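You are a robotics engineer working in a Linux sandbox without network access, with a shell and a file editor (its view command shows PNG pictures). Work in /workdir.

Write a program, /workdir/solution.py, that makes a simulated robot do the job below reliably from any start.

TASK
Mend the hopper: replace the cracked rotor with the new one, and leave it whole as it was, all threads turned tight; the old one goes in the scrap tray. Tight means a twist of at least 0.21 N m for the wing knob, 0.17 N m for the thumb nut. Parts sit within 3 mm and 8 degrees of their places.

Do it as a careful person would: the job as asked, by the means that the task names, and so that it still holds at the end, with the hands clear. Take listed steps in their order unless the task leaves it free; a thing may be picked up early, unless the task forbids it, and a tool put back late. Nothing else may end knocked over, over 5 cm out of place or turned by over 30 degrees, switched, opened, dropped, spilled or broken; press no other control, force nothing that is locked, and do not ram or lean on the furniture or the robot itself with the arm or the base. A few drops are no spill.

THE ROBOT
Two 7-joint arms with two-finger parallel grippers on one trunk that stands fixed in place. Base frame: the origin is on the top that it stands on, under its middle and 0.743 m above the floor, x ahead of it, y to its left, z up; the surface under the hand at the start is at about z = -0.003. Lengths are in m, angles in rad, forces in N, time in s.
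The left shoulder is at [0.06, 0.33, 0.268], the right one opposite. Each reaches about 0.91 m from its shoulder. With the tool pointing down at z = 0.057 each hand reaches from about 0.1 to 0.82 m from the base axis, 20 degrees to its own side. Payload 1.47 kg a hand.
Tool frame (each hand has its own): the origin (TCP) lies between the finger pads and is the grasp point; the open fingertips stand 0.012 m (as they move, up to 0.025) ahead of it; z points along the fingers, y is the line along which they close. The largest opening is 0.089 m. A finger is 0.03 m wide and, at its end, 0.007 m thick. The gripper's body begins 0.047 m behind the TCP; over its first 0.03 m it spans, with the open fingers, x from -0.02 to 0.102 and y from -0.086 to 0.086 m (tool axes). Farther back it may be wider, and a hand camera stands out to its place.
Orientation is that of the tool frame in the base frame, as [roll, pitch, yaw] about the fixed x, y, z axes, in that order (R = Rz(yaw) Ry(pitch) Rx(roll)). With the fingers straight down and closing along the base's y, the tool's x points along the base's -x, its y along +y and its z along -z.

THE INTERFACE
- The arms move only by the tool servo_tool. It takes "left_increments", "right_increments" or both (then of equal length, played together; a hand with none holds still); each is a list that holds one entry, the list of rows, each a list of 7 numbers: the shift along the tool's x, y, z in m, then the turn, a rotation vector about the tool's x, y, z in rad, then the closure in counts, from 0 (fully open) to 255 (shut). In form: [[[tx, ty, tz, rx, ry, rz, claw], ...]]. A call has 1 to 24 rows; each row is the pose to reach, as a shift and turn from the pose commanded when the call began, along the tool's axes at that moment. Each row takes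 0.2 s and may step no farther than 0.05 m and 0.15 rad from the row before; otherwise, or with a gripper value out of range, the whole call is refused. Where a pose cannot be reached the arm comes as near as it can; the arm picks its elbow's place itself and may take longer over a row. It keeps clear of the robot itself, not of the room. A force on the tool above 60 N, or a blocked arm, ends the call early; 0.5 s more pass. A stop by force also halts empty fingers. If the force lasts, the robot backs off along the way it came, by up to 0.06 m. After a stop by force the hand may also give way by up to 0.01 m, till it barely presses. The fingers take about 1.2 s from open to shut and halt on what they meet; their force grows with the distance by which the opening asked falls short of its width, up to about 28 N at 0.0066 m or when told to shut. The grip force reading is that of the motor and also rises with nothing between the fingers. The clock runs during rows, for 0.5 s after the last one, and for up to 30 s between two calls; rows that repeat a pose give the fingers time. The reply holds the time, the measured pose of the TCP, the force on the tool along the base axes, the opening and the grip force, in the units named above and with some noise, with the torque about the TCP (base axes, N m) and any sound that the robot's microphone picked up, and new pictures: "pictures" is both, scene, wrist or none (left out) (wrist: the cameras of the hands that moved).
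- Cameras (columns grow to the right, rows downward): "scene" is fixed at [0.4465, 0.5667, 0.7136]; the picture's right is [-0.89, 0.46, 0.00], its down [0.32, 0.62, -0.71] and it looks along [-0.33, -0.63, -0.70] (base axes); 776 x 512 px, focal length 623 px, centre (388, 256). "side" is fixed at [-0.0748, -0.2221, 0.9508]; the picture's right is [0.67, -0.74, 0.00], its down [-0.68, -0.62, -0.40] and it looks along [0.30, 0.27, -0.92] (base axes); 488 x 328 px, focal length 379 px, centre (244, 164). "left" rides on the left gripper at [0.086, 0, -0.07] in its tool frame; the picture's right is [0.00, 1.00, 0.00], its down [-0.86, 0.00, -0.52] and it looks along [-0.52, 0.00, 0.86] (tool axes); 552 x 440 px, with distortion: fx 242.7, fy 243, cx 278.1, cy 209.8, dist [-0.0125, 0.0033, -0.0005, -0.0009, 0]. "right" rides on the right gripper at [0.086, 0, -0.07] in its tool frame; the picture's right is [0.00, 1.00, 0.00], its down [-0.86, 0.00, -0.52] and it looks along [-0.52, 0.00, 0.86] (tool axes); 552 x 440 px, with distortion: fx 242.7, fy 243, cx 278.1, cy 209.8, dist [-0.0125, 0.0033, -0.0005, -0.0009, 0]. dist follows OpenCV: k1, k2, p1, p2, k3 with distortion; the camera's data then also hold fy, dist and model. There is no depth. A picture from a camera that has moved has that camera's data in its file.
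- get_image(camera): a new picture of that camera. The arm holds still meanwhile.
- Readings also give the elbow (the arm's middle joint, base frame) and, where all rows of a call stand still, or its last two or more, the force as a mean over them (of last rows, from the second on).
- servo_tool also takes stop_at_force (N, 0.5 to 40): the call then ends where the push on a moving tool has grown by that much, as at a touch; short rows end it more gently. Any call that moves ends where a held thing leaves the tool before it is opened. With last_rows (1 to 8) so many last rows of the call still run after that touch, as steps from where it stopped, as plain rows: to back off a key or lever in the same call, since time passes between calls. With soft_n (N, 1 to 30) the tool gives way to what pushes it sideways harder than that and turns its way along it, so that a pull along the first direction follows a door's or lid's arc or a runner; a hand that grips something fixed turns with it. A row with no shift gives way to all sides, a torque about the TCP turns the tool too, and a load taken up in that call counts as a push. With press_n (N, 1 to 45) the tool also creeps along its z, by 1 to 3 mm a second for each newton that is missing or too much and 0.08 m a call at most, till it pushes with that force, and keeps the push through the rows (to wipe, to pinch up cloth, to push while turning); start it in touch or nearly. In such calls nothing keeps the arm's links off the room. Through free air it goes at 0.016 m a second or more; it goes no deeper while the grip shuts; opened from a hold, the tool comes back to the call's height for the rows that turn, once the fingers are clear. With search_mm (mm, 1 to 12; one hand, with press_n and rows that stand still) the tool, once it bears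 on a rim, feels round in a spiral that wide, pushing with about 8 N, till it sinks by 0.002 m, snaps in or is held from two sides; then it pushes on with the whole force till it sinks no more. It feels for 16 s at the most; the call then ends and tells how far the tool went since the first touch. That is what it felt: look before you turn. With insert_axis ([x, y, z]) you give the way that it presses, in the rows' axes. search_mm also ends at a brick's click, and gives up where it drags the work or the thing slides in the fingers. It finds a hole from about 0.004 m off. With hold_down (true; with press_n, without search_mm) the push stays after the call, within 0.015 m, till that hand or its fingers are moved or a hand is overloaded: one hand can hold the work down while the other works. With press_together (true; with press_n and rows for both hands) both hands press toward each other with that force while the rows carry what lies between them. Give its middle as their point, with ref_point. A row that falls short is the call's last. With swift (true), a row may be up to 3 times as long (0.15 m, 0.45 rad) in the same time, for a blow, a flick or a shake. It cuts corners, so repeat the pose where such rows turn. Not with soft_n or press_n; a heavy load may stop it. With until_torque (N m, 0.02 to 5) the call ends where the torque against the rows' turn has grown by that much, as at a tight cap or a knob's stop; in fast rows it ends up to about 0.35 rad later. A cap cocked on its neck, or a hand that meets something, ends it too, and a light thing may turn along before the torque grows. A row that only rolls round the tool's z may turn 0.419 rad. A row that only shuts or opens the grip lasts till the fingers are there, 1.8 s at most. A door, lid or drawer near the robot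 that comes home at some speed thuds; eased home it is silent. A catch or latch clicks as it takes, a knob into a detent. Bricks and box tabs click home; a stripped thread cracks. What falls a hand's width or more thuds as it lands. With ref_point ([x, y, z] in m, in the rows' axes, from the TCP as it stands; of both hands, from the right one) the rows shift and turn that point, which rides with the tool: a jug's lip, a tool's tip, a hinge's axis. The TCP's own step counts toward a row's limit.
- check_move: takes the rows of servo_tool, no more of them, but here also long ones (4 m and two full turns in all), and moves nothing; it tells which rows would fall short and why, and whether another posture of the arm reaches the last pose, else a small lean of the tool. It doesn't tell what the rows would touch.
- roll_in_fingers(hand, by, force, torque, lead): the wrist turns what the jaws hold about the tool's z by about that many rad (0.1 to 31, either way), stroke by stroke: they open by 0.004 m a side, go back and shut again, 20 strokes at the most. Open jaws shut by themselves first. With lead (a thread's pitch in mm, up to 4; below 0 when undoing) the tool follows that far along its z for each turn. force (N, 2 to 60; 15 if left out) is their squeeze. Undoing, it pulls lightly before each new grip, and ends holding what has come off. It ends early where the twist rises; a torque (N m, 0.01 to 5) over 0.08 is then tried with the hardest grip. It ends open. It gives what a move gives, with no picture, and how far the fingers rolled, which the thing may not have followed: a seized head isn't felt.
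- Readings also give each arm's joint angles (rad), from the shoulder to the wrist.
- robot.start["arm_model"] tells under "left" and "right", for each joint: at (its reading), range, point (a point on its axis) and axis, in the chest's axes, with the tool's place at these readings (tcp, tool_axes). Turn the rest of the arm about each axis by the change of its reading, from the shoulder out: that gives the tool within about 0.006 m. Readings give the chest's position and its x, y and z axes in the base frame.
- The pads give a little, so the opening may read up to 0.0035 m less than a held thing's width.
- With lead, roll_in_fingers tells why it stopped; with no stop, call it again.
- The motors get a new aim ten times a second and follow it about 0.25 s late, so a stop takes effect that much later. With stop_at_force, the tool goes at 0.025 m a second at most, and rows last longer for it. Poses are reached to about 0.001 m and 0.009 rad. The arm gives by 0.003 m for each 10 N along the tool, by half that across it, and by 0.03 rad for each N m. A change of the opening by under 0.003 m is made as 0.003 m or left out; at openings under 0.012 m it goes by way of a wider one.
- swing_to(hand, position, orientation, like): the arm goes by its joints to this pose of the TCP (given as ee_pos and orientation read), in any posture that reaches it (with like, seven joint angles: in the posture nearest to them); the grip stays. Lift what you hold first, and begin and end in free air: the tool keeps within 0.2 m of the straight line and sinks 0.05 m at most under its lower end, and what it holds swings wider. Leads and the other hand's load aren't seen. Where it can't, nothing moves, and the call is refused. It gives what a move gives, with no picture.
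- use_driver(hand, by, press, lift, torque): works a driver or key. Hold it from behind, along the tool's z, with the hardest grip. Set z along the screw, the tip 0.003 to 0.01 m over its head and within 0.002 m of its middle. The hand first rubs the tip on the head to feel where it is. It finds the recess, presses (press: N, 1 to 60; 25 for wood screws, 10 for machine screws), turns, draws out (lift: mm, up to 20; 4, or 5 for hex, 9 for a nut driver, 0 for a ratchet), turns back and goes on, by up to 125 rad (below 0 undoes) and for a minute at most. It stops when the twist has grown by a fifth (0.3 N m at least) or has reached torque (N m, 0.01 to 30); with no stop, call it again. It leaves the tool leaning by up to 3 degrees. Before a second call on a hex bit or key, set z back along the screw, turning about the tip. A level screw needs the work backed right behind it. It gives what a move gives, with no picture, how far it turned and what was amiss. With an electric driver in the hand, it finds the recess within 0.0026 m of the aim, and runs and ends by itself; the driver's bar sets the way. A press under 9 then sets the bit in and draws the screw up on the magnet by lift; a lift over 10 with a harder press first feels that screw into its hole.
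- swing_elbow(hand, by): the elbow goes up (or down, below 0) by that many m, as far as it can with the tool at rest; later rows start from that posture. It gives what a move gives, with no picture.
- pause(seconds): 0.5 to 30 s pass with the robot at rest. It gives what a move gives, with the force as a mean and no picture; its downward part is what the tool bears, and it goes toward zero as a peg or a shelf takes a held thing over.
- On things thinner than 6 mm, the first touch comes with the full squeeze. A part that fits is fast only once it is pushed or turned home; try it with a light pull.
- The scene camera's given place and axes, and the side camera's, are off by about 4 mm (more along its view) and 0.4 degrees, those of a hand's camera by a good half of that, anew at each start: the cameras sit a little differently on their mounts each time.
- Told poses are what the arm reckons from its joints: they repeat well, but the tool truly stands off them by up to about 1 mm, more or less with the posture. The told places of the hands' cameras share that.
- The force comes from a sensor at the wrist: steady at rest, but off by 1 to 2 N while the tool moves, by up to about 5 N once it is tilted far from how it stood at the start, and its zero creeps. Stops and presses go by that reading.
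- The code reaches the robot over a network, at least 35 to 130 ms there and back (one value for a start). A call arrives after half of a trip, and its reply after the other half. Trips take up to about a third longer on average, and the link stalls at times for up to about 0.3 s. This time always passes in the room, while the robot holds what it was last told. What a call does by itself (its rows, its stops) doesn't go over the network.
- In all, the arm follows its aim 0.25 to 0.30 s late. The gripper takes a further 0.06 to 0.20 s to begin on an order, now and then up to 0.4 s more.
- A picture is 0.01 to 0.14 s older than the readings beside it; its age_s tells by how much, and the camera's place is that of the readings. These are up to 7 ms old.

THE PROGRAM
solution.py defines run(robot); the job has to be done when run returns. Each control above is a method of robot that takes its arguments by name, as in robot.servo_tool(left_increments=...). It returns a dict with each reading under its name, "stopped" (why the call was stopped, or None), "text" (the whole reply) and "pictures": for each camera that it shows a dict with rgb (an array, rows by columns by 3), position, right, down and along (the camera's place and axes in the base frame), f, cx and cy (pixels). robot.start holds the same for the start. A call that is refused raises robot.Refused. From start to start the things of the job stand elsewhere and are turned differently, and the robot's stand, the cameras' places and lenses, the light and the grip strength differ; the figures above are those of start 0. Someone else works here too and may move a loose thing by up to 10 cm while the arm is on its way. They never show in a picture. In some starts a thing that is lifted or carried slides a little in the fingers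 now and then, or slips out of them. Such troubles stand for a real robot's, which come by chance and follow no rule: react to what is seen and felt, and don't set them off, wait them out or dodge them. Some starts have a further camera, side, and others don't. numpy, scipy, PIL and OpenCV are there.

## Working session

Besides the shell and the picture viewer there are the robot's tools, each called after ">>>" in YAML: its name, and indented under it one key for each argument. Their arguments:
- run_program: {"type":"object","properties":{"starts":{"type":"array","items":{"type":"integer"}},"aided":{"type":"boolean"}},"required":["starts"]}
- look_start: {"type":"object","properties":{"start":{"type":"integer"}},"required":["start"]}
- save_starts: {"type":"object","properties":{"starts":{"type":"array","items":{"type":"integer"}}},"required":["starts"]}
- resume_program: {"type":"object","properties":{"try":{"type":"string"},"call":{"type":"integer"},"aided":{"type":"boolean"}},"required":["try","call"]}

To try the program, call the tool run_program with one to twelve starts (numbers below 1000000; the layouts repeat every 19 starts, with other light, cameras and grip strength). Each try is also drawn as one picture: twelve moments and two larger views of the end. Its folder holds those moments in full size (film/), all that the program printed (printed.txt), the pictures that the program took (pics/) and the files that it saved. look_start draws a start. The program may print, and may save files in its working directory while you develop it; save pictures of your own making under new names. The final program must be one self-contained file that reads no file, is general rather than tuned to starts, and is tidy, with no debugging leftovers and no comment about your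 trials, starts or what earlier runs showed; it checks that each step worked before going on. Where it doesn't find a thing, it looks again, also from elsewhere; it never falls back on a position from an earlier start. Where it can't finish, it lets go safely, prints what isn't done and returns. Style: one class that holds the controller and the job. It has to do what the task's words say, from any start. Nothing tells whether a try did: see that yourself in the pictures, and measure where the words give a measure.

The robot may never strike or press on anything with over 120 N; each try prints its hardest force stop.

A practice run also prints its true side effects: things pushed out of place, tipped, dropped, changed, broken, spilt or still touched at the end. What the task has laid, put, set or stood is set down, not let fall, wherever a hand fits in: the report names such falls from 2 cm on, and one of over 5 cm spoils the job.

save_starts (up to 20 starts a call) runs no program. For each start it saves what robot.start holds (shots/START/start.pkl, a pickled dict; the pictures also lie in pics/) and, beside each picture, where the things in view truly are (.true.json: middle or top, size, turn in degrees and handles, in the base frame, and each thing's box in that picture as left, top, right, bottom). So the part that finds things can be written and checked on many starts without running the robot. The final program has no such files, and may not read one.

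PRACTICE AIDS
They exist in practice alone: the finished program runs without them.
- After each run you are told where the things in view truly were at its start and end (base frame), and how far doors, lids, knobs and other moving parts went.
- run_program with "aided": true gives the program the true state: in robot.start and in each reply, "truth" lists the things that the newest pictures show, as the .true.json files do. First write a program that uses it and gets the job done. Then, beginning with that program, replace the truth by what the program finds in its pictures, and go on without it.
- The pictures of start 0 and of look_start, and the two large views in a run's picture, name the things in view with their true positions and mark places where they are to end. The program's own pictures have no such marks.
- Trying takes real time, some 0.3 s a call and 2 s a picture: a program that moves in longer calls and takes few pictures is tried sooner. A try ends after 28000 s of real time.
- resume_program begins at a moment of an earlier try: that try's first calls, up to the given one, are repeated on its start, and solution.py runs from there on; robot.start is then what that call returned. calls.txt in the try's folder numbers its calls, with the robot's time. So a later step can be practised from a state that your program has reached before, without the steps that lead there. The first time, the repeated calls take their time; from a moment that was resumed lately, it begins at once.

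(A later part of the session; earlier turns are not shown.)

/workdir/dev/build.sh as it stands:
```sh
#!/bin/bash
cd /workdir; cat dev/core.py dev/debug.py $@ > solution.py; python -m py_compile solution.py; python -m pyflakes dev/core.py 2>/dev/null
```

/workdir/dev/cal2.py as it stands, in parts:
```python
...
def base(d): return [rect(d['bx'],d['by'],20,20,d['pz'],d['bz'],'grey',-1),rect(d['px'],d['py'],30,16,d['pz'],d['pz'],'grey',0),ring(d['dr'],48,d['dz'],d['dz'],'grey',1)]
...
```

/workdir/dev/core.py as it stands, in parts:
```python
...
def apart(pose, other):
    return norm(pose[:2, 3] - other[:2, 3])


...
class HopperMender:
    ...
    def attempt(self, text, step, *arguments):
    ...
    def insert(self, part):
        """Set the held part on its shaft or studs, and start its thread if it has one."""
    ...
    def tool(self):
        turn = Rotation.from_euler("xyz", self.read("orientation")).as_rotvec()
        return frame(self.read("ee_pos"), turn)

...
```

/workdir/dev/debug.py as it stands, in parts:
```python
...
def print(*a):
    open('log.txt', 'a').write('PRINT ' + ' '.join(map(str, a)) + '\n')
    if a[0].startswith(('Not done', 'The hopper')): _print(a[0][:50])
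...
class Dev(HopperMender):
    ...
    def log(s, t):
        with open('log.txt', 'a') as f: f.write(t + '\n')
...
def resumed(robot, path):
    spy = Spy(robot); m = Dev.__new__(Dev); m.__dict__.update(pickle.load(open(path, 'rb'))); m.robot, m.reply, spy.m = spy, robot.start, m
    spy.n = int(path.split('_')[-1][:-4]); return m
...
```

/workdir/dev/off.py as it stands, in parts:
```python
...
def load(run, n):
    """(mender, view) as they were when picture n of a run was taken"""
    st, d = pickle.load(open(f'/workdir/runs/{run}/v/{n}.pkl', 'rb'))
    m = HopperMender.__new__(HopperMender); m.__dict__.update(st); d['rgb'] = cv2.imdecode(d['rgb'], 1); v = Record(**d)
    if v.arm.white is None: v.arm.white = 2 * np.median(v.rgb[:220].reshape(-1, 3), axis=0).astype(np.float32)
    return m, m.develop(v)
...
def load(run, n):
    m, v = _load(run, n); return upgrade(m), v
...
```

```bash
cd /workdir && ls runs/032_start116 | head -30; cat runs/032_start116/printed.txt | cut -c1-200 | head -20; grep -n "locate\|between" runs/032_start116/log.txt | cut -c1-170 | head -70
```

```text
calls.txt
film
film.png
log.txt
pics
printed.txt
solution.py
state_0.pkl
state_113.pkl
state_210.pkl
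state_236.pkl
state_309.pkl
state_335.pkl
state_361.pkl
state_37.pkl
state_450.pkl
state_475.pkl
state_561.pkl
state_639.pkl
state_645.pkl
v
The hopper is mended.
27: v8 locate thumb nut err [-1.1,-0.3,-0.8] 0.1d tilt 0/0 moved 0.4 q[0.73, 0.68, 0.8]
30: v9 locate thumb nut err [-1.3,-0.3,-0.8] 0.1d tilt 0/0 moved 0.2 q[0.63, 0.63, 0.01, 0.11, 0.04, 0.27, 0.72, 0.48]
92: v11 locate thumb nut err [-0.4,-0.2,-0.4] -0.4d tilt 0/0 moved 1.3 q[0.77]
104: v15 locate thumb nut err [0.1,-1.2,-0.8] -0.1d tilt 0/0 moved 0.5 q[0.75, 0.52, 0.79]
107: v16 locate thumb nut err [0.2,-0.8,-0.8] -0.1d tilt 0/0 moved 0.4 q[0.55, 0.57, 0.08, 0.05, 0.06, 0.13, 0.0, 0.77]
179: v18 locate thumb nut err [-0.4,-0.4,-0.4] -0.5d tilt 0/0 moved 0.9 q[0.93]
187: v19 locate bowl err [-0.7,0.8,-0.6] -0.5d tilt 0/0 moved 0.8 q[0.79, 0.96, 0.93]
190: v20 locate bowl err [-0.9,0.5,-0.6] -0.6d tilt 0/0 moved 0.4 q[0.86, 0.89, 0.88]
201: v22 locate bowl err [-1.2,-0.1,-0.7] -0.5d tilt 0/0 moved 0.2 q[0.99]
206: v23 locate wing knob err [-0.6,0.8,-0.7] 0.8d tilt 0/0 moved 0.3 q[0.88, 0.98, 0.98, 1.0, 0.49, 0.51, 0.49, 0.46, 0.45, 0.47, 0.44, 0.45]
209: v24 locate wing knob err [-0.1,0.5,-0.7] -0.2d tilt 0/0 moved 0.6 q[0.83, 0.91, 0.62, 0.56, 0.41, 0.42, 0.38, 0.38, 0.44, 0.49, 0.49, 0.49]
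271: v26 locate wing knob err [-0.7,0.5,-0.7] 0.4d tilt 0/0 moved 0.6 q[0.98]
277: v27 locate cracked rotor err [-1.5,0.2,-0.1] 0.1d tilt 0/0 moved 1.3 q[0.87]
280: v28 locate cracked rotor err [-1.5,0.2,-0.1] 0.2d tilt 0/0 moved 0.1 q[0.79]
286: v29 locate scrap tray err [-2.1,0.2,-0.4] -89.7d tilt 0/0 moved 1.4 q[1.0]
291: v30 locate cracked rotor err [-0.7,0.5,-0.2] 0.5d tilt 0/0 moved 0.7 q[0.93]
292: v31 locate scrap tray err [-2.1,0.2,-0.4] -89.8d tilt 0/0 moved 0.1 q[1.0]
299: v32 locate new rotor err [-0.2,-0.2,-0.2] 0.0d tilt 0/0 moved 0.9 q[0.97]
302: v33 locate new rotor err [-0.1,-0.2,-0.2] 0.0d tilt 0/0 moved 0.2 q[0.93]
308: v34 locate hopper err [-0.4,0.2,-0.2] 0.5d tilt 0/0 moved 0.1 q[0.91]
315: v35 locate new rotor err [-0.5,0.2,-0.1] 0.6d tilt 0/0 moved 0.1 q[0.86]
321: v36 locate wing knob err [-0.9,0.3,-0.7] 0.8d tilt 0/0 moved 0.3 q[1.0]
324: v37 locate wing knob err [-1.1,0.4,-0.7] 0.5d tilt 0/0 moved 97.1 q[0.0, 0.9, 0.08, 0.07, 0.08, 0.07]
325:!! TROUBLE the wing knob is not between the fingers
326:PRINT Trying to fit the wing knob: the wing knob is not between the fingers
335: v38 locate wing knob err [-1.1,0.1,-0.7] 0.2d tilt 0/0 moved 0.4 q[0.98]
338: v39 locate wing knob err [-0.8,0.4,-0.7] 0.5d tilt 0/0 moved 0.4 q[0.67, 0.67, 0.0, 0.12, 0.0, 0.0]
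345: v40 locate hopper err [-0.6,0.1,-0.2] 0.5d tilt 0/0 moved 0.2 q[0.84]
402: v41 locate wing knob err [-0.8,0.3,-0.7] -0.2d tilt 0/0 moved 0.3 q[0.27, 0.88, 0.33, 0.31, 0.23, 0.15, 0.66, 0.51, 0.83, 0.45, 0.83, 0.41]
408: v42 locate bowl err [-1.2,-0.3,-0.7] -0.5d tilt 0/0 moved 0.2 q[1.0]
411: v43 locate bowl err [-1.3,-0.1,-0.7] -0.7d tilt 0/0 moved 0.2 q[0.84]
418: v44 locate hopper err [-0.8,0.3,-0.2] 0.3d tilt 0/0 moved 0.0 q[0.94]
425: v45 locate bowl err [-1.0,0.4,-0.6] -0.6d tilt 0/0 moved 0.2 q[0.87, 0.97, 0.96]
431: v46 locate thumb nut err [-0.6,-0.3,-0.4] -0.2d tilt 0/0 moved 0.2 q[0.77]
434: v47 locate thumb nut err [-0.6,-0.2,-0.4] -0.2d tilt 0/0 moved 0.1 q[0.95]
441: v48 locate hopper err [-1.3,0.1,-0.2] 0.3d tilt 0/0 moved 0.6 q[0.69, 0.69, 0.05, 0.09, 0.07, 0.06, 0.74, 0.77]
508: v49 locate thumb nut err [-0.7,0.1,-0.8] -0.4d tilt 0/0 moved 7.4 q[0.06, 0.58, 0.23, 0.17, 0.14, 0.1, 0.71, 0.7]
515: v50 locate thumb nut err [-1.2,0.1,-0.4] -0.2d tilt 0/0 moved 8.0 q[0.84]
518: v51 locate thumb nut err [-0.5,0.1,-0.4] 0.0d tilt 0/0 moved 0.7 q[1.0]
525: v52 locate hopper err [-0.1,-0.3,-0.2] 0.8d tilt 0/0 moved 0.9 q[0.82, 0.81, 0.87]
584: v53 locate thumb nut err [-1.0,0.2,-0.8] 0.4d tilt 0/0 moved 0.7 q[0.31, 0.81, 0.12, 0.22, 0.07, 0.08, 0.79, 0.94]
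588: v54 locate cracked rotor err [-0.6,1.2,-0.2] 0.5d tilt 0/0 moved 0.7 q[0.81]
589: v55 locate scrap tray err [-1.8,0.8,-0.4] -89.8d tilt 0/0 moved 0.7 q[1.0]
```

```bash
cd /workdir && for d in runs/032_start*; do echo $d; grep "locate" $d/log.txt | awk '{for(i=1;i<=NF;i++) if($i=="moved" && $(i+1)>5) print}' | cut -c1-150; done; grep -n "cal " runs/032_start116/log.txt; sed -n 1,27p runs/032_start116/log.txt | cut -c1-170
```

```text
runs/032_start112
runs/032_start113
runs/032_start114
runs/032_start115
runs/032_start116
 v37 locate wing knob err [-1.1,0.4,-0.7] 0.5d tilt 0/0 moved 97.1 q[0.0, 0.9, 0.08, 0.07, 0.08, 0.07]
 v49 locate thumb nut err [-0.7,0.1,-0.8] -0.4d tilt 0/0 moved 7.4 q[0.06, 0.58, 0.23, 0.17, 0.14, 0.1, 0.71, 0.7]
 v50 locate thumb nut err [-1.2,0.1,-0.4] -0.2d tilt 0/0 moved 8.0 q[0.84]
runs/032_start117
 v32 locate new rotor err [0.6,0.3,0.6] -0.6d tilt 0/0 moved 5.6 q[0.8]
 v48 locate thumb nut err [0.1,0.8,-0.2] -0.4d tilt 0/0 moved 5.6 q[0.73, 0.79, 0.8]
runs/032_start118
runs/032_start119
runs/032_start121
runs/032_start122
 v50 locate thumb nut err [0.1,0.6,-0.3] 0.0d tilt 0/0 moved 60.4 q[0.0, 0.98, 0.0, 0.13, 0.03, 0.04]
runs/032_start127
 v33 locate new rotor err [1.7,0.6,0.5] 0.2d tilt 0/0 moved 81.6 q[0.08, 0.97, 0.14, 0.12, 0.07, 0.19]
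runs/032_start128
20: cal left hopper err [-0.7,0.1,-0.2] 0.1d tilt 0/0 q[0.73] table -9.4 s 0.989 mount [-0.5  3.  -1.6] [-0.03 -0.02 -0.17]
100: cal right hopper err [-0.6,-1.0,-0.2] -0.1d tilt 0/0 q[0.75] table -9.4 s 0.989 mount [1.8 0.8 2.4] [-0.05  0.12  0.05]
== look over the table (call 0)
  #1 1s survey l [448.7,408.5,420.4] y0 F[0.3,0.0,-0.1] Tz-0.01 g88.8/0.0 q0.5/2.8  
  #2 3s survey r [493.8,10.6,419.1] y-0 F[0.2,0.0,-0.2] Tz0.0 g88.8/0.2 q0.3/-2.4  
  #3 6s swing r [279.8,-330.2,550.3] y-180 F[-0.3,-0.1,0.1] Tz0.0 g88.8/0.1 q0.2/-0.2  
  #4 7s set_gap l [448.7,408.4,420.1] y0 F[0.3,0.2,-0.2] Tz-0.01 g88.8/0.1 q0.5/2.8  
  #5 11s swing l [400.2,300.1,339.9] y180 F[-0.1,-0.1,0.3] Tz0.0 g88.8/0.1 q0.0/0.1  
  #8 14s swing l [399.7,-20.5,339.8] y180 F[0.1,0.0,0.3] Tz0.0 g88.8/0.1 q0.1/0.8  
  #12 17s glide l [249.3,-19.2,339.3] y180 F[-0.1,0.2,0.0] Tz0.02 g88.8/0.1 q0.2/1.0  
  #13 18s glide l [250.3,-20.3,319.7] y180 F[-0.4,0.0,0.1] Tz0.01 g88.8/0.1 q0.2/1.0  
  #16 21s swing l [249.6,340.3,319.9] y-180 F[0.0,-0.2,0.0] Tz0.0 g88.8/0.0 q-0.0/-0.0  
  #20 29s glide l [223.0,110.4,319.1] y35 F[0.1,0.0,-0.2] Tz0.01 g88.8/0.2 q-0.0/-1.6  
  #21 31s glide l [224.2,110.0,199.6] y35 F[0.1,-0.2,0.2] Tz0.01 g88.8/0.1 q-0.0/-1.6  
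  #25 35s glide l [224.4,109.8,200.0] y127 F[0.2,-0.1,-0.1] Tz0.0 g88.8/0.1 q0.3/-0.2  
  #29 39s glide l [224.6,109.8,200.5] y-141 F[0.2,0.0,0.1] Tz0.0 g88.8/0.0 q0.6/1.2  
  #32 43s set_gap l [224.6,109.9,200.3] y-141 F[0.1,-0.2,0.0] Tz0.0 g11.6/0.1 q0.6/1.2  
  #34 45s glide l [320.2,200.5,200.4] y-150 F[0.0,-0.7,-0.1] Tz0.01 g11.6/0.1 q0.4/0.8  
  #35 48s glide l [319.6,199.9,55.6] y-150 F[0.3,-0.1,0.1] Tz0.02 g11.6/0.1 q0.5/0.8  
  #36 49s touch_down l [320.0,200.6,32.1] y-150 F[0.3,-0.2,0.4] Tz0.01 g11.6/0.0 q0.5/0.8  
  #37 52s touch_down l [320.6,199.5,16.1] y-150 F[0.1,0.4,0.5] Tz0.0 g11.6/0.2 q0.6/0.9 SR 11: force 
 cal left hopper err [-0.7,0.1,-0.2] 0.1d tilt 0/0 q[0.73] table -9.4 s 0.989 mount [-0.5  3.  -1.6] [-0.03 -0.02 -0.17]
== take off the thumb nut (call 37)
 plan thumb nut left score 30 head 133 lean 0
  #38 54s set_gap l [320.4,199.5,16.0] y-150 F[-0.3,-0.1,-0.1] Tz0.01 g40.8/0.0 q0.6/0.9  
  #40 56s glide l [320.1,200.3,157.1] y-150 F[-0.2,0.0,0.3] Tz0.0 g40.8/0.0 q0.4/0.8  
  #41 59s glide l [285.4,41.2,156.6] y133 F[0.0,-0.1,-0.1] Tz0.01 g40.8/0.1 q0.5/-0.0  
  #42 60s glide l [285.1,42.5,142.6] y133 F[-0.1,-0.1,-0.2] Tz0.01 g40.8/0.0 q0.5/-0.0  
 v8 locate thumb nut err [-1.1,-0.3,-0.8] 0.1d tilt 0/0 moved 0.4 q[0.73, 0.68, 0.8]
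```

View /workdir/runs/032_start116/film.png

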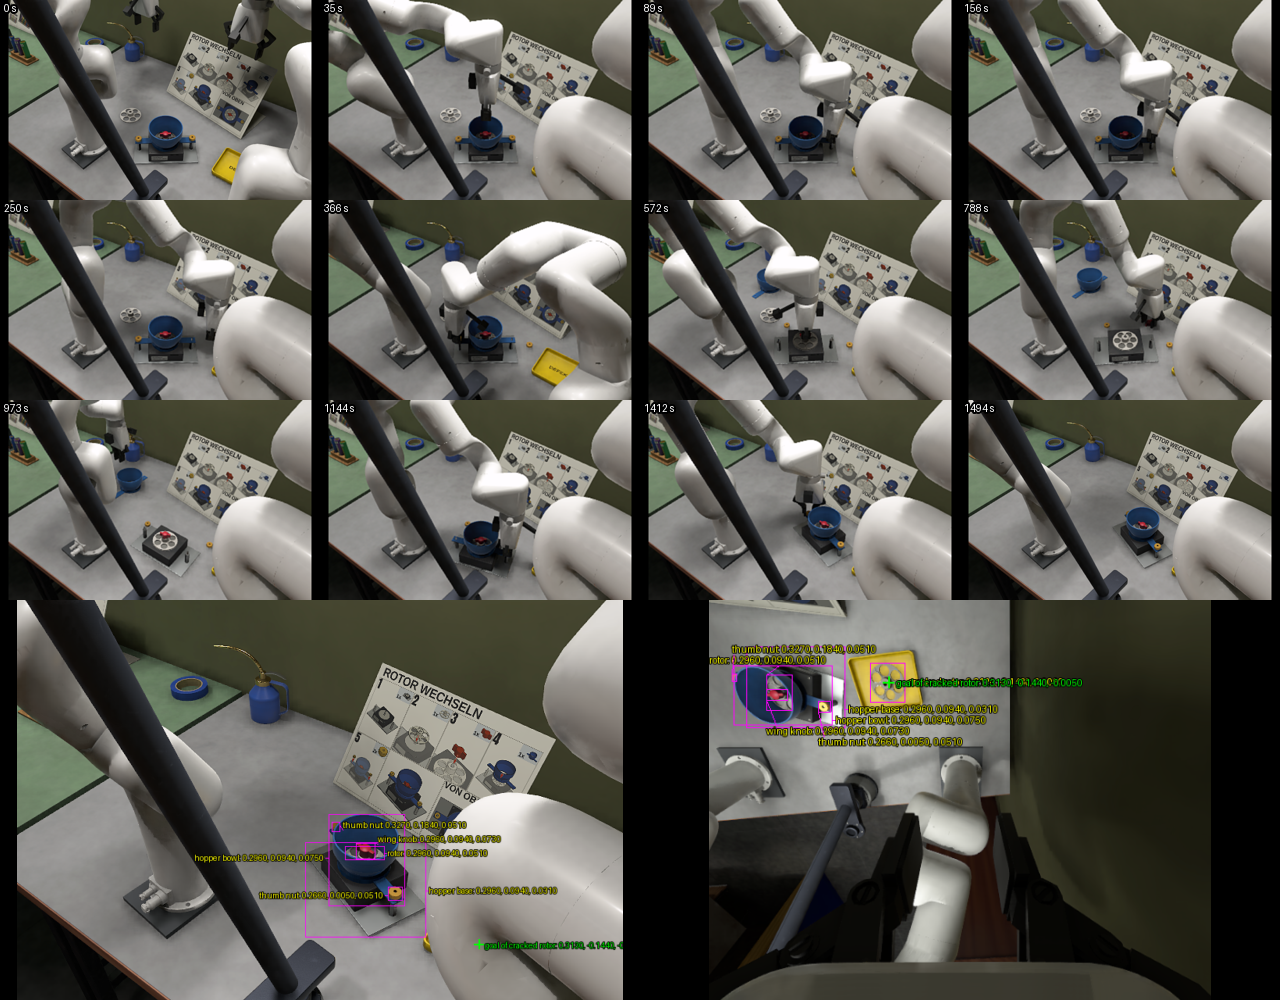

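```bash
cd /workdir && sed -n 315,350p runs/032_start116/log.txt | cut -c1-150; sed -n 500,516p runs/032_start116/log.txt | cut -c1-150
```

```text
 v35 locate new rotor err [-0.5,0.2,-0.1] 0.6d tilt 0/0 moved 0.1 q[0.86]
== fit the wing knob (call 361)
 plan wing knob left score 26 head -179 lean 0
  #362 758s set_gap l [216.1,108.2,153.4] y-135 F[-0.3,0.1,0.0] Tz0.0 g38.4/0.0 q0.3/1.9  
  #364 761s glide l [320.8,201.1,152.8] y-179 F[-0.3,0.0,-0.2] Tz0.03 g38.4/0.1 q-0.3/0.7  
  #365 762s glide l [319.5,200.2,88.4] y-179 F[-0.1,0.2,0.3] Tz0.02 g38.4/0.0 q-0.4/0.6  
 v36 locate wing knob err [-0.9,0.3,-0.7] 0.8d tilt 0/0 moved 0.3 q[1.0]
  #369 765s reach_for l [321.2,200.2,52.4] y-178 F[-0.2,-0.2,0.1] Tz0.0 g38.4/0.1 q-0.4/0.6  
  #370 767s reach_for l [319.5,200.3,17.9] y-178 F[0.0,-0.1,0.3] Tz0.02 g38.4/0.0 q-0.4/0.6  
 v37 locate wing knob err [-1.1,0.4,-0.7] 0.5d tilt 0/0 moved 97.1 q[0.0, 0.9, 0.08, 0.07, 0.08, 0.07]
!! TROUBLE the wing knob is not between the fingers
PRINT Trying to fit the wing knob: the wing knob is not between the fingers
  #373 770s set_gap l [319.7,200.3,18.2] y-178 F[0.0,0.0,0.1] Tz0.02 g38.4/0.0 q-0.4/0.6  
  #374 772s withdraw l [319.4,200.5,181.0] y-178 F[0.1,-0.1,0.1] Tz0.01 g38.4/0.1 q-0.3/0.7  
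  #375 773s set_gap l [319.5,200.5,180.7] y-178 F[-0.1,0.0,0.1] Tz0.01 g38.4/0.1 q-0.3/0.7  
  #376 774s withdraw l [319.5,200.5,180.6] y-178 F[0.1,-0.1,0.1] Tz0.01 g38.4/0.1 q-0.3/0.7  
 plan wing knob left score 22 head -0 lean 0
  #377 775s set_gap l [319.5,200.5,180.6] y-178 F[0.0,-0.1,0.2] Tz0.01 g38.4/0.0 q-0.3/0.7  
  #378 779s swing l [382.2,125.1,140.9] y-1 F[-0.2,0.2,0.1] Tz0.0 g38.4/0.1 q-0.0/-2.6  
  #379 780s swing l [381.9,125.6,87.8] y-0 F[-0.1,0.2,0.5] Tz0.01 g38.4/0.0 q-0.0/-2.6  
 v38 locate wing knob err [-1.1,0.1,-0.7] 0.2d tilt 0/0 moved 0.4 q[0.98]
  #383 784s reach_for l [381.4,125.2,52.9] y-0 F[-0.1,0.1,0.4] Tz0.02 g38.4/0.0 q-0.0/-2.6  
  #384 786s reach_for l [381.7,124.8,17.8] y-1 F[0.0,0.2,-0.1] Tz0.01 g38.4/0.0 q-0.0/-2.6  
 v39 locate wing knob err [-0.8,0.4,-0.7] 0.5d tilt 0/0 moved 0.4 q[0.67, 0.67, 0.0, 0.12, 0.0, 0.0]
  #387 788s settle l [382.5,125.4,18.3] y-0 F[0.0,0.2,0.4] Tz0.02 g38.4/0.0 q-0.0/-2.6  
  #388 789s set_gap l [382.5,125.3,18.2] y-0 F[-0.3,0.3,0.3] Tz0.02 g20.4/28.1 q-0.0/-2.6  
  #389 791s take l [382.4,125.4,49.2] y-0 F[0.0,-0.1,0.1] Tz0.01 g20.4/27.9 q-0.0/-2.6  
  #390 793s swing l [383.0,125.4,140.9] y-0 F[-0.1,0.0,0.0] Tz-0.01 g20.4/27.9 q-0.0/-2.6  
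  #391 798s swing l [219.3,110.8,140.4] y-135 F[0.0,0.1,0.4] Tz0.0 g20.0/27.7 q0.1/1.7  
 v40 held wing knob err [-1.3,-0.8,-0.6] -0.0d tilt 0/0 slid [-1.3, -0.1, 0.0] q0.53/0.6/5
 v40 locate hopper err [-0.6,0.1,-0.2] 0.5d tilt 0/0 moved 0.2 q[0.84]
  #395 801s insert l [220.3,112.1,119.0] y-126 F[-0.2,0.0,0.4] Tz0.0 g20.0/27.8 q0.1/1.8  
  #396 802s insert l [219.8,111.9,101.7] y-126 F[0.0,0.1,-0.1] Tz0.01 g20.0/27.7 q0.1/1.8  
  #397 804s lower_to l [219.6,111.7,96.0] y-126 F[0.3,-0.2,0.8] Tz0.01 g20.0/27.5 q0.1/1.8 SR 5: force 
 lower -0.2
  #398 806s start_thread l [219.4,111.9,95.9] y-178 F[-0.1,-0.8,0.7] Tz0.01 g20.0/27.7 q-0.1/1.0  
  #553 1239s wrench l [226.0,16.9,72.8] y77 F[0.0,-1.4,0.4] Tz0.1 g22.8/27.8 q0.5/-0.8  
  #554 1240s wrench l [225.8,17.1,72.8] y73 F[0.1,-0.8,0.2] Tz0.13 g22.8/27.0 q0.4/-0.8  
  #555 1241s wrench l [225.7,17.3,72.8] y70 F[-0.3,-0.3,0.2] Tz0.2 g22.8/26.6 q0.4/-0.9  
  #556 1244s regrip l [226.7,16.4,73.3] y117 F[2.4,-0.7,2.6] Tz-0.1 g23.2/27.8 q0.5/-0.1  
  #557 1245s wrench l [225.8,17.4,73.3] y114 F[0.1,1.3,3.7] Tz0.29 g23.2/27.6 q0.5/-0.1  
 twists 14 22 7 19 12 5 12 23 16 17 25 7 10 17 26
  #558 1247s set_gap l [225.4,17.0,73.2] y114 F[-0.8,-2.2,0.3] Tz-0.03 g40.8/0.0 q0.5/-0.1  
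  #559 1248s release l [225.4,17.4,152.4] y114 F[-0.1,-0.6,0.0] Tz0.01 g41.2/0.0 q0.5/-0.2  
 v49 locate thumb nut err [-0.7,0.1,-0.8] -0.4d tilt 0/0 moved 7.4 q[0.06, 0.58, 0.23, 0.17, 0.14, 0.1, 0.71, 0.7]
== fit the thumb nut (call 561)
 plan thumb nut left score 12 head -45 lean 0
  #562 1251s set_gap l [225.4,17.4,152.0] y114 F[0.0,-0.4,0.3] Tz0.02 g41.2/0.1 q0.5/-0.2  
  #563 1252s swing l [225.7,17.2,166.2] y114 F[0.2,-0.8,0.3] Tz0.01 g41.2/0.1 q0.4/-0.2  
  #564 1256s swing l [260.6,240.4,165.3] y-46 F[0.0,-0.6,0.1] Tz0.02 g41.2/0.0 q0.0/2.8  
  #565 1258s swing l [260.1,240.7,88.3] y-46 F[-0.2,-0.2,0.1] Tz0.03 g41.2/0.0 q0.0/2.8  
 v50 locate thumb nut err [-1.2,0.1,-0.4] -0.2d tilt 0/0 moved 8.0 q[0.84]
  #569 1261s reach_for l [267.7,244.0,52.4] y-45 F[-0.2,-0.5,0.5] Tz0.02 g41.2/0.1 q0.0/2.7  
```

```bash
cd /workdir && sed -n 350,420p runs/032_start116/log.txt | cut -c1-140
```

```text
  #398 806s start_thread l [219.4,111.9,95.9] y-178 F[-0.1,-0.8,0.7] Tz0.01 g20.0/27.7 q-0.1/1.0  
  #399 807s pulls l [219.5,111.8,95.9] y-177 F[-0.3,-0.6,1.3] Tz0.01 g20.0/27.7 q-0.1/1.0  
  #400 808s pulls l [219.5,112.1,96.0] y-178 F[0.5,-1.1,-1.9] Tz-0.02 g20.0/27.8 q-0.1/1.0  
  #401 808s pulls l [219.5,111.8,95.9] y-178 F[-2.2,0.5,0.2] Tz0.01 g20.0/27.8 q-0.1/1.0  
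  #402 809s set_gap l [219.8,111.7,95.9] y-178 F[-2.2,0.8,1.1] Tz0.0 g20.0/28.1 q-0.1/1.0  
  #403 814s screw_home l [219.8,112.1,95.7] y54 F[0.3,-1.1,-3.2] Tz0.03 g20.0/27.6 q-0.5/-1.0  
  #404 816s set_gap l [219.9,111.7,96.4] y54 F[-0.3,-0.3,0.4] Tz0.02 g51.2/0.0 q-0.5/-1.0  
  #405 817s settle l [219.3,111.1,96.4] y54 F[-0.2,-0.1,0.4] Tz0.02 g51.2/0.0 q-0.5/-1.0  
  #406 822s regrip l [219.4,111.6,96.8] y-126 F[0.2,-0.6,0.1] Tz0.01 g20.0/15.8 q0.1/1.8  
  #407 826s strokes l [219.5,111.1,96.8] y54 F[0.0,0.2,-0.4] Tz0.01 g20.0/27.9 q-0.5/-1.0  
  #408 832s regrip l [219.4,111.1,99.3] y-126 F[-1.9,2.4,5.9] Tz0.02 g20.0/16.1 q0.1/1.8  
  #409 836s strokes l [219.3,110.7,98.9] y54 F[-1.3,0.6,3.4] Tz0.04 g20.0/27.4 q-0.5/-1.0  
  #410 841s regrip l [219.3,111.6,95.2] y-126 F[0.2,0.0,0.5] Tz0.03 g20.0/16.6 q0.1/1.8  
  #411 846s strokes l [219.1,112.0,94.8] y54 F[-0.1,0.1,-1.2] Tz0.01 g20.0/27.4 q-0.5/-1.0  
  #412 851s regrip l [219.7,111.6,97.7] y-126 F[-1.2,1.0,3.4] Tz0.02 g20.0/16.3 q0.1/1.8  
  #413 856s strokes l [219.8,111.6,97.3] y54 F[0.0,-0.4,0.2] Tz0.01 g20.0/27.8 q-0.5/-1.0  
  #414 861s regrip l [219.4,111.2,95.2] y-126 F[0.2,0.0,0.6] Tz0.03 g20.0/16.3 q0.1/1.8  
  #415 865s strokes l [219.6,111.4,94.7] y54 F[-0.1,-0.1,0.3] Tz0.02 g20.0/27.9 q-0.5/-1.0  
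  #416 870s regrip l [219.2,111.3,95.0] y-126 F[0.1,-0.2,0.5] Tz0.01 g20.0/16.4 q0.1/1.8  
  #417 876s strokes l [218.8,111.7,94.7] y54 F[-0.5,0.2,-1.6] Tz0.01 g20.0/28.0 q-0.5/-1.0  
  #418 882s regrip l [219.4,111.1,97.1] y-126 F[-1.0,1.0,3.1] Tz0.03 g20.0/16.6 q0.1/1.8  
  #419 886s strokes l [219.1,110.6,96.6] y54 F[-1.1,1.3,3.6] Tz0.03 g20.0/27.6 q-0.5/-1.0  
  #420 891s regrip l [219.0,111.3,94.0] y-126 F[0.2,-0.1,0.6] Tz0.02 g20.0/16.2 q0.1/1.8  
  #421 895s strokes l [219.0,111.2,93.6] y54 F[0.1,0.1,0.2] Tz-0.01 g20.0/28.5 q-0.5/-1.0  
  #422 900s regrip l [219.0,111.3,93.9] y-126 F[-0.1,0.1,0.6] Tz0.02 g20.0/16.0 q0.1/1.8  
  #423 904s strokes l [219.0,111.2,93.5] y54 F[0.0,-0.2,0.2] Tz0.01 g20.0/27.8 q-0.5/-1.0  
  #424 909s regrip l [219.2,111.4,94.1] y-126 F[-0.8,1.2,3.2] Tz-0.01 g20.0/16.2 q0.1/1.8  
  #425 914s strokes l [219.0,111.0,93.6] y54 F[-0.1,-0.8,0.5] Tz0.01 g20.0/27.5 q-0.5/-1.0  
  #426 919s regrip l [219.5,111.2,93.2] y-126 F[0.0,0.1,0.5] Tz0.01 g20.0/16.0 q0.1/1.8  
  #427 924s strokes l [219.2,110.7,92.8] y54 F[-0.4,-0.3,0.3] Tz0.02 g20.0/27.7 q-0.5/-1.0  
  #428 930s regrip l [219.6,111.1,91.8] y-126 F[0.4,-0.4,0.4] Tz0.03 g20.0/16.8 q0.1/1.8  
  #429 935s strokes l [219.8,110.9,92.9] y54 F[0.0,0.0,-0.2] Tz0.02 g20.0/28.0 q-0.5/-1.0  
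  #430 940s regrip l [219.6,111.3,93.9] y-126 F[-0.8,1.1,3.0] Tz0.02 g20.0/15.7 q0.1/1.8  
  #431 945s strokes l [219.7,111.3,93.4] y54 F[-1.7,2.4,5.9] Tz0.02 g20.0/27.9 q-0.5/-1.0  
  #432 951s regrip l [219.6,111.2,89.9] y-126 F[0.0,0.1,0.3] Tz0.02 g20.0/16.5 q0.1/1.8  
  #433 953s strokes l [219.5,111.0,89.6] y141 F[-0.4,-0.2,0.5] Tz-0.16 g20.0/28.3 q-0.2/0.4 SR 10: the torque grew by the amount asked 
  #434 954s set_gap l [219.5,111.0,89.6] y141 F[-0.7,-0.6,0.4] Tz-0.16 g20.0/27.5 q-0.2/0.4  
  #435 955s wrench l [219.5,111.0,89.6] y140 F[-0.3,-0.4,0.2] Tz0.21 g20.0/27.8 q-0.2/0.3  
  #436 956s wrench l [219.5,111.0,89.6] y139 F[-0.4,-0.1,0.4] Tz0.23 g20.0/28.4 q-0.2/0.3  
  #437 956s wrench l [219.5,111.0,89.6] y137 F[-0.1,-0.2,0.3] Tz0.22 g20.0/27.5 q-0.2/0.3  
  #438 957s wrench l [219.5,111.0,89.6] y136 F[-0.1,-0.1,0.4] Tz0.24 g20.0/28.0 q-0.2/0.3  
  #439 958s wrench l [219.5,111.0,89.6] y135 F[-0.2,-0.1,0.7] Tz0.28 g20.0/27.8 q-0.2/0.3  
  #440 959s wrench l [219.5,111.0,89.6] y133 F[-0.3,-0.2,0.4] Tz0.28 g20.0/27.6 q-0.2/0.2  
  #441 960s wrench l [219.6,111.0,89.6] y132 F[-0.3,-0.1,0.2] Tz0.28 g20.0/27.4 q-0.2/0.2  
  #442 960s wrench l [219.6,111.1,89.6] y130 F[0.0,0.2,0.5] Tz0.29 g20.0/27.8 q-0.2/0.2  
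  #443 961s wrench l [219.7,111.2,89.6] y129 F[-0.4,0.7,1.8] Tz0.3 g20.0/28.1 q-0.2/0.2  
  #444 962s wrench l [219.7,111.2,89.6] y127 F[-0.1,0.3,0.4] Tz0.27 g20.0/27.4 q-0.2/0.1  
  #445 963s wrench l [219.7,111.3,89.6] y126 F[-0.6,0.3,0.5] Tz0.27 g20.0/28.3 q-0.3/0.1  
  #446 964s wrench l [219.8,111.3,89.6] y125 F[0.1,0.1,0.4] Tz0.27 g20.0/28.0 q-0.3/0.1  
 twists 19 21 20 22 26 26 26 27 28 25 25 25
  #447 965s set_gap l [219.8,111.3,89.6] y124 F[-0.2,-0.3,0.2] Tz0.02 g38.0/0.1 q-0.3/0.1  
  #448 967s release l [220.0,111.5,169.6] y124 F[0.0,0.1,0.3] Tz0.01 g38.0/0.2 q-0.2/0.1  
 v41 locate wing knob err [-0.8,0.3,-0.7] -0.2d tilt 0/0 moved 0.3 q[0.27, 0.88, 0.33, 0.31, 0.23, 0.15, 0.66, 0.51, 0.83, 0.45, 0.83, 0.41]
== fit the bowl (call 450)
 plan bowl left score 30 head -179 lean 0
  #451 970s set_gap l [220.0,111.5,169.3] y124 F[0.1,-0.1,0.3] Tz0.01 g23.2/0.0 q-0.2/0.1  
  #452 973s swing l [398.9,536.1,140.7] y-180 F[0.0,-0.2,0.1] Tz0.02 g23.2/0.0 q-0.0/-0.5  
  #453 974s swing l [400.1,534.3,137.2] y-179 F[-0.1,0.3,0.4] Tz0.03 g23.2/0.1 q-0.0/-0.5  
 v42 locate bowl err [-1.2,-0.3,-0.7] -0.5d tilt 0/0 moved 0.2 q[1.0]
  #457 977s reach_for l [398.9,535.0,102.2] y-179 F[-0.2,0.0,0.3] Tz0.02 g23.2/0.1 q-0.0/-0.5  
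  #458 979s reach_for l [399.4,535.8,68.1] y-180 F[-0.1,-0.1,0.2] Tz0.02 g23.2/0.1 q-0.1/-0.5  
 v43 locate bowl err [-1.3,-0.1,-0.7] -0.7d tilt 0/0 moved 0.2 q[0.84]
  #461 982s set_gap l [399.5,535.9,68.2] y-180 F[0.1,-0.2,0.3] Tz0.02 g5.6/26.5 q-0.1/-0.5  
  #462 984s take l [399.2,535.6,108.8] y-180 F[-0.1,-0.1,-0.1] Tz0.0 g5.6/27.1 q-0.1/-0.5  
  #463 986s swing l [399.3,535.1,266.0] y-180 F[-0.1,0.0,0.1] Tz0.01 g5.6/26.9 q-0.1/-0.5  
  #464 988s swing l [274.6,115.3,264.9] y94 F[0.3,-0.2,-0.2] Tz0.02 g5.6/26.8 q0.0/-0.7  
  #465 990s swing l [275.2,115.4,170.6] y94 F[0.1,-0.1,-0.1] Tz0.02 g5.6/27.2 q0.0/-0.7  
 v44 held bowl err [-0.5,0.4,-0.1] -0.3d tilt 0/0 slid [-0.0, -0.1, 0.0] q0.76/0.86/56
 v44 locate hopper err [-0.8,0.3,-0.2] 0.3d tilt 0/0 moved 0.0 q[0.94]
  #469 994s insert l [275.0,115.8,149.9] y95 F[-0.2,0.0,-0.1] Tz0.02 g5.6/26.7 q0.0/-0.7  
  #470 995s insert l [274.9,116.1,133.0] y95 F[-0.1,0.0,0.1] Tz0.03 g5.6/27.2 q0.0/-0.7  
```

```bash
cd /workdir && ls -la runs/032_start116/film runs/032_start116/pics | head -30; tail -5 runs/032_start116/calls.txt | cut -c1-200; tail -12 runs/032_start116/log.txt | cut -c1-160
```

```text
runs/032_start116/film:
total 3100
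drwxr-xr-x 2 agent agent   4096 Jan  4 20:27 .
drwxr-xr-x 5 agent agent   4096 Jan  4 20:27 ..
-rw-r--r-- 1 agent agent 296019 Jan  1  1970 00_0s.png
-rw-r--r-- 1 agent agent 258144 Jan  1  1970 01_35s.png
-rw-r--r-- 1 agent agent 257324 Jan  1  1970 02_89s.png
-rw-r--r-- 1 agent agent 257465 Jan  1  1970 03_156s.png
-rw-r--r-- 1 agent agent 258348 Jan  1  1970 04_250s.png
-rw-r--r-- 1 agent agent 248617 Jan  1  1970 05_366s.png
-rw-r--r-- 1 agent agent 259264 Jan  1  1970 06_572s.png
-rw-r--r-- 1 agent agent 261581 Jan  1  1970 07_788s.png
-rw-r--r-- 1 agent agent 261449 Jan  1  1970 08_973s.png
-rw-r--r-- 1 agent agent 257177 Jan  1  1970 09_1144s.png
-rw-r--r-- 1 agent agent 260812 Jan  1  1970 10_1412s.png
-rw-r--r-- 1 agent agent 267943 Jan  1  1970 11_1494s.png

runs/032_start116/pics:
total 21488
drwxr-xr-x 2 agent agent   4096 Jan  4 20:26 .
drwxr-xr-x 5 agent agent   4096 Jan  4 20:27 ..
-rw-r--r-- 1 agent agent    275 Jan  1  1970 000_left.json
-rw-r--r-- 1 agent agent 358891 Jan  1  1970 000_left.png
-rw-r--r-- 1 agent agent    276 Jan  1  1970 000_right.json
-rw-r--r-- 1 agent agent 277388 Jan  1  1970 000_right.png
-rw-r--r-- 1 agent agent    200 Jan  1  1970 000_scene.json
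-rw-r--r-- 1 agent agent 653912 Jan  1  1970 000_scene.png
-rw-r--r-- 1 agent agent    197 Jan  1  1970 000_side.json
-rw-r--r-- 1 agent agent 237078 Jan  1  1970 000_side.png
-rw-r--r-- 1 agent agent    279 Jan  1  1970 009_left.json
644 1490.6 s pause
645 1490.7 s get_image
646 1493.8 s swing_to
647 1493.9 s get_image
648 1494.0 s get_image
  #636 1480s set_gap l [326.1,184.0,72.3] y-144 F[0.1,-0.4,0.6] Tz0.02 g41.2/0.1 q-0.3/1.2  
  #637 1481s release l [325.8,183.8,152.7] y-144 F[0.1,-0.4,0.2] Tz0.01 g41.2/0.1 q-0.2/1.3  
 v53 locate thumb nut err [-1.0,0.2,-0.8] 0.4d tilt 0/0 moved 0.7 q[0.31, 0.81, 0.12, 0.22, 0.07, 0.08, 0.79, 0.94]
== see that the cracked rotor is still in the tray (call 639)
  #640 1485s set_gap l [325.8,183.8,152.2] y-144 F[0.1,-0.1,0.3] Tz0.0 g88.8/0.0 q-0.2/1.3  
  #641 1488s swing l [312.2,-142.3,280.1] y180 F[0.3,-0.1,0.5] Tz0.02 g88.8/0.0 q0.1/1.1  
 v54 locate cracked rotor err [-0.6,1.2,-0.2] 0.5d tilt 0/0 moved 0.7 q[0.81]
 v55 locate scrap tray err [-1.8,0.8,-0.4] -89.8d tilt 0/0 moved 0.7 q[1.0]
PRINT The hopper is mended.
== move the hand clear (call 645)
  #646 1494s swing l [280.3,329.3,550.2] y180 F[0.0,-0.1,0.4] Tz0.02 g88.8/0.1 q-0.0/0.0  
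END []
```

```bash
cd /workdir && cat > dev/hm.py <<'EOF'
"""hm.py glob [1]: how the hopper truly moved"""
import sys,glob,pickle,re,numpy as np
sys.path.insert(0,'/workdir/dev')
for d in sorted(glob.glob('/workdir/runs/'+sys.argv[1])):
    fs=sorted(glob.glob(d+'/v/*.pkl'),key=lambda f:int(f.split('/')[-1][:-4])); first=last=None; out=[]
    for f in fs:
        st,v=pickle.load(open(f,'rb'))
        T=[t for t in v['truth'] if t['name']=='hopper base' and 'centre' in t]
        if not T: continue
        p=np.r_[np.array(T[0]['centre'][:2])*1000,T[0]['yaw']]
        if first is None: first=last=p
        dd=p-last; dd[2]=(dd[2]+180)%360-180
        if np.hypot(*dd[:2])>3 or abs(dd[2])>2: out.append(f"v{v['n']}:{np.hypot(*dd[:2]):.0f}mm/{dd[2]:.0f}d")
        last=p
    if first is None: continue
    dd=last-first; print(d.split('/')[-1],f"total {np.hypot(*dd[:2]):.0f}mm {(dd[2]+180)%360-180:.0f}d |",' '.join(out))
EOF
dev/py dev/hm.py '032*'; dev/py dev/hm.py '029*'; dev/py dev/hm.py '025*'
```

```text
python3.13: can't open file '/workdir/dev/dev/hm.py': [Errno 2] No such file or directory
python3.13: can't open file '/workdir/dev/dev/hm.py': [Errno 2] No such file or directory
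python3.13: can't open file '/workdir/dev/dev/hm.py': [Errno 2] No such file or directory
```

```bash
cd /workdir && sed -n 476,500p runs/032_start116/log.txt | cut -c1-130;  sed -n 556,583p runs/032_start116/log.txt | cut -c1-130
```

```text
  #529 1168s regrip l [225.6,16.6,73.4] y118 F[-0.1,-0.1,0.6] Tz0.0 g23.2/16.0 q0.5/-0.1  
  #530 1170s strokes l [225.2,16.6,73.3] y71 F[0.0,-0.3,0.6] Tz0.02 g23.2/27.5 q0.4/-0.9  
  #531 1180s regrip l [225.3,16.5,72.9] y118 F[0.1,-0.3,0.8] Tz0.02 g23.2/18.4 q0.5/-0.1  
  #532 1182s strokes l [225.0,16.4,72.8] y71 F[-0.2,-0.4,0.7] Tz0.0 g23.2/26.9 q0.4/-0.9  
  #533 1192s regrip l [225.5,16.5,72.7] y118 F[-0.1,0.1,0.7] Tz0.02 g22.8/18.7 q0.5/-0.1  
  #534 1194s strokes l [225.2,16.5,72.6] y71 F[-0.1,-0.1,0.7] Tz0.01 g22.8/26.9 q0.4/-0.9  
  #535 1204s regrip l [225.8,17.0,72.2] y118 F[0.2,-0.4,0.6] Tz0.02 g23.2/16.1 q0.5/-0.1  
  #536 1206s strokes l [225.5,16.9,72.1] y71 F[0.3,-0.4,0.3] Tz0.03 g23.2/27.2 q0.4/-0.9  
  #537 1216s regrip l [225.5,16.6,72.2] y118 F[0.2,-0.3,0.5] Tz-0.01 g22.8/16.4 q0.5/-0.1  
  #538 1218s strokes l [225.7,16.9,72.1] y71 F[-0.3,-0.6,0.7] Tz0.0 g22.4/27.1 q0.4/-0.9  
  #539 1228s regrip l [225.9,16.9,72.9] y118 F[-0.1,-0.3,0.3] Tz0.05 g22.8/18.0 q0.5/-0.1  
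  #540 1229s strokes l [226.1,16.8,72.9] y117 F[0.7,-0.1,0.6] Tz-0.3 g22.8/26.4 q0.5/-0.1 SR 2: the torque grew by the amount aske
  #541 1229s set_gap l [226.1,16.8,72.9] y117 F[1.7,-1.2,0.2] Tz-0.08 g22.8/27.0 q0.5/-0.1  
  #542 1230s wrench l [225.7,17.0,72.8] y115 F[-0.8,-0.4,0.6] Tz0.17 g22.8/27.0 q0.5/-0.1  
  #543 1231s wrench l [225.5,17.2,72.8] y111 F[0.0,-0.1,0.5] Tz0.25 g22.8/27.1 q0.5/-0.2  
  #544 1232s wrench l [225.8,16.8,72.8] y108 F[-0.8,0.1,0.4] Tz0.1 g22.8/27.1 q0.5/-0.2  
  #545 1233s wrench l [225.6,17.0,72.8] y104 F[-1.3,0.9,1.8] Tz0.22 g22.8/27.4 q0.5/-0.3  
  #546 1234s wrench l [225.8,16.8,72.8] y101 F[-1.6,1.0,1.5] Tz0.15 g22.8/27.1 q0.5/-0.4  
  #547 1234s wrench l [225.7,16.8,72.8] y97 F[-0.7,-1.1,0.3] Tz0.08 g22.8/27.3 q0.5/-0.4  
  #548 1235s wrench l [225.6,17.1,72.8] y94 F[-0.8,0.9,1.4] Tz0.15 g22.8/26.2 q0.5/-0.5  
  #549 1236s wrench l [225.7,17.0,72.8] y90 F[-0.9,0.2,0.8] Tz0.26 g22.8/27.0 q0.5/-0.5  
  #550 1237s wrench l [225.4,17.1,72.8] y87 F[-0.6,0.3,1.0] Tz0.19 g22.8/26.7 q0.5/-0.6  
  #551 1238s wrench l [225.2,17.4,72.7] y84 F[-2.2,1.7,1.0] Tz0.2 g22.8/26.3 q0.5/-0.7  
  #552 1238s wrench l [225.5,17.3,72.7] y80 F[-1.0,1.0,1.7] Tz0.28 g22.8/27.0 q0.5/-0.7  
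  #553 1239s wrench l [226.0,16.9,72.8] y77 F[0.0,-1.4,0.4] Tz0.1 g22.8/27.8 q0.5/-0.8  
  #611 1376s strokes l [325.9,184.0,75.7] y-146 F[-0.2,0.3,1.0] Tz0.04 g23.2/27.6 q-0.3/1.2  
  #612 1386s regrip l [325.5,183.5,74.8] y-98 F[-0.1,0.1,0.9] Tz0.01 g22.8/18.4 q-0.2/2.0  
  #613 1388s strokes l [325.7,183.9,74.7] y-146 F[-0.1,1.6,0.7] Tz0.0 g22.8/27.4 q-0.3/1.2  
  #614 1397s regrip l [326.1,184.2,73.8] y-98 F[0.0,-0.5,0.8] Tz0.02 g22.8/17.8 q-0.2/2.0  
  #615 1400s strokes l [326.1,184.0,73.7] y-145 F[-0.6,0.2,0.5] Tz0.01 g22.8/27.0 q-0.3/1.2  
  #616 1409s regrip l [326.2,183.9,73.9] y-99 F[0.2,-0.3,0.7] Tz0.01 g22.8/18.0 q-0.2/2.0  
  #617 1412s strokes l [326.0,184.0,73.8] y-146 F[0.1,0.8,0.4] Tz0.01 g22.8/27.3 q-0.3/1.2  
  #618 1421s regrip l [326.1,184.0,73.6] y-99 F[0.0,-0.4,0.8] Tz0.02 g22.8/16.0 q-0.1/2.0  
  #619 1423s strokes l [325.9,184.1,73.5] y-146 F[-1.6,2.1,1.8] Tz0.02 g22.8/26.9 q-0.3/1.2  
  #620 1433s regrip l [326.3,184.1,72.7] y-99 F[0.0,-0.3,0.7] Tz0.02 g23.2/16.6 q-0.2/2.0  
  #621 1436s strokes l [326.1,184.2,72.6] y-146 F[-0.3,-0.2,0.6] Tz0.01 g23.2/26.9 q-0.3/1.2  
  #622 1446s regrip l [325.9,183.6,72.5] y-99 F[0.0,-0.3,0.9] Tz0.01 g22.8/16.2 q-0.2/2.0  
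  #623 1448s strokes l [325.5,184.0,72.5] y-146 F[-1.4,1.9,2.0] Tz0.03 g22.8/27.6 q-0.3/1.2  
  #624 1458s regrip l [326.2,183.7,72.4] y-98 F[0.4,-0.3,0.6] Tz0.02 g22.4/18.2 q-0.1/2.0  
  #625 1460s strokes l [325.7,184.1,72.3] y-145 F[0.0,0.0,0.8] Tz0.02 g22.4/27.6 q-0.3/1.2  
  #626 1470s regrip l [326.0,184.1,72.2] y-99 F[-0.2,-0.1,0.4] Tz0.02 g23.2/15.6 q-0.2/2.0  
  #627 1472s strokes l [325.5,183.9,72.4] y-120 F[-0.6,0.6,0.6] Tz-0.05 g23.2/26.9 q-0.2/1.6 SR 5: the torque grew by the amount a
  #628 1473s set_gap l [325.5,183.9,72.4] y-119 F[0.6,-0.8,0.4] Tz-0.08 g23.2/27.8 q-0.2/1.6  
  #629 1474s wrench l [325.7,183.9,72.4] y-122 F[1.1,-0.9,0.5] Tz0.05 g23.2/27.3 q-0.2/1.6  
  #630 1475s wrench l [325.7,183.9,72.4] y-126 F[1.1,-1.0,0.8] Tz0.06 g23.2/27.0 q-0.2/1.5  
  #631 1476s wrench l [325.8,184.0,72.4] y-129 F[-0.5,0.3,1.5] Tz0.23 g23.2/27.7 q-0.2/1.5  
  #632 1476s wrench l [325.9,184.0,72.4] y-133 F[0.2,0.5,1.5] Tz0.27 g23.2/26.9 q-0.2/1.4  
  #633 1477s wrench l [326.2,184.1,72.4] y-136 F[1.3,-1.1,0.5] Tz0.18 g23.2/27.7 q-0.3/1.4  
  #634 1478s wrench l [326.4,184.2,72.4] y-139 F[0.6,-0.8,0.4] Tz0.23 g23.2/27.0 q-0.3/1.3  
  #635 1479s wrench l [326.2,183.9,72.4] y-143 F[1.1,0.3,0.5] Tz0.28 g23.2/27.4 q-0.3/1.2  
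 twists 4 5 22 26 17 22 27
  #636 1480s set_gap l [326.1,184.0,72.3] y-144 F[0.1,-0.4,0.6] Tz0.02 g41.2/0.1 q-0.3/1.2  
  #637 1481s release l [325.8,183.8,152.7] y-144 F[0.1,-0.4,0.2] Tz0.01 g41.2/0.1 q-0.2/1.3  
```

```bash
cd /workdir && dev/py hm.py '032*'; dev/py hm.py '029*'; dev/py hm.py '025*'
```

```text
032_start112 total 0mm 0d | 
032_start113 total 0mm 0d | 
032_start114 total 8mm -1d | v35:3mm/0d v51:4mm/0d
032_start115 total 1mm 0d | 
032_start116 total 77mm 118d | v41:0mm/139d v49:56mm/-37d v53:22mm/14d
032_start117 total 12mm -1d | v32:5mm/0d v48:6mm/0d
032_start118 total 2mm -1d | 
032_start119 total 1mm 0d | 
032_start121 total 7mm -1d | v39:4mm/0d
032_start122 total 4mm 0d | 
032_start127 total 5mm -7d | v37:3mm/-3d v41:1mm/-6d
032_start128 total 0mm -1d | 
029_start100 total 2mm 1d | 
029_start101 total 2mm -1d | 
029_start102 total 2mm -1d | 
029_start103 total 1mm 1d | 
029_start104 total 2mm -1d | 
029_start105 total 6mm -1d | v32:4mm/0d
029_start106 total 1mm 0d | 
029_start107 total 2mm 0d | 
029_start108 total 1mm 0d | 
029_start109 total 5mm -4d | 
029_start110 total 5mm 1d | 
029_start111 total 1mm -1d | 
025_start10 total 1mm -1d | 
025_start11 total 7mm 0d | v32:6mm/0d
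025_start12 total 4mm -1d | 
025_start13 total 6mm -1d | v35:7mm/-1d
025_start14 total 0mm 0d | 
025_start15 total 0mm 0d | 
025_start3 total 2mm -1d | 
025_start4 total 1mm 0d | 
025_start5 total 1mm 1d | 
025_start6 total 3mm -1d | 
025_start7 total 4mm -1d | 
025_start8 total 1mm 0d | 
```

```bash
cd /workdir && cat > dev/e19.py <<'EOF'
class Dev(Dev):
    def note(s, reply):
        super().note(reply)
        if s.tool()[2, 3] < s.table + 0.12 and apart(s.tool(), s.base.pose) < 0.16:
            T = s.robot.r.get_image(camera='scene').get('truth', [])
            b = [t for t in T if t['name'] == 'hopper base']
            k = sorted([t for t in T if t['name'] in ('wing knob', 'thumb nut') and 'centre' in t], key=lambda t: norm(np.array(t['centre'][:2]) - s.tool()[:2, 3]))[:1]
            s.log('      T ' + ' '.join(f"{(np.array(t['centre'])*1000).round(1).tolist()} y{t['yaw']:.0f} t{t['tilt']}" for t in b + k))
def run(robot):
    m = resumed(robot, '/workdir/runs/032_start116/state_361.pkl')
    for part in (m.knob, m.bowl, *m.nuts): m.attempt('fit ' + part.name, m.install, part)
EOF
dev/build.sh dev/e19.py; cat dev/e18.py | head -20
```

```text
def run(robot):
    b = B2(robot); h = 'left'
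    b.servo('left', [[0, 0, -0.04 * i, 0, 0, 0, 0] for i in (1, 2)]); b.servo('right', [[0, 0, -0.04 * i, 0, 0, 0, 0] for i in (1, 2)])
    b.swing('right', [0.34, -0.34, 0.55], down(np.pi)); b.sh('park', 'right')
    TT = {}
    def snap(tag):
        b.r = robot.pause(seconds=0.5); p = b.snap(h, tag)
        for t in p['read'].get('truth', []):
            if 'centre' in t: TT[t['name']] = t
    for p in ([0.40, 0.30, 0.34], [0.40, -0.02, 0.34], [0.25, -0.02, 0.30], [0.25, 0.18, 0.30]):
        b.swing(h, p, down(np.pi)); b.sh(); snap('survey')
    c = np.array(TT['hopper base']['centre'][:2]); Y = np.arctan2(0.33 - c[1], 0.06 - c[0])
    for dy, z in ((-1.6, 0.2), (0, 0.18), (1.6, 0.2), (0.8, 0.24)):
        try: b.swing(h, [*c, z], down(Y + dy)); b.sh(); snap('calib')
        except Exception as e: print('no', e)
    b.dump()
```

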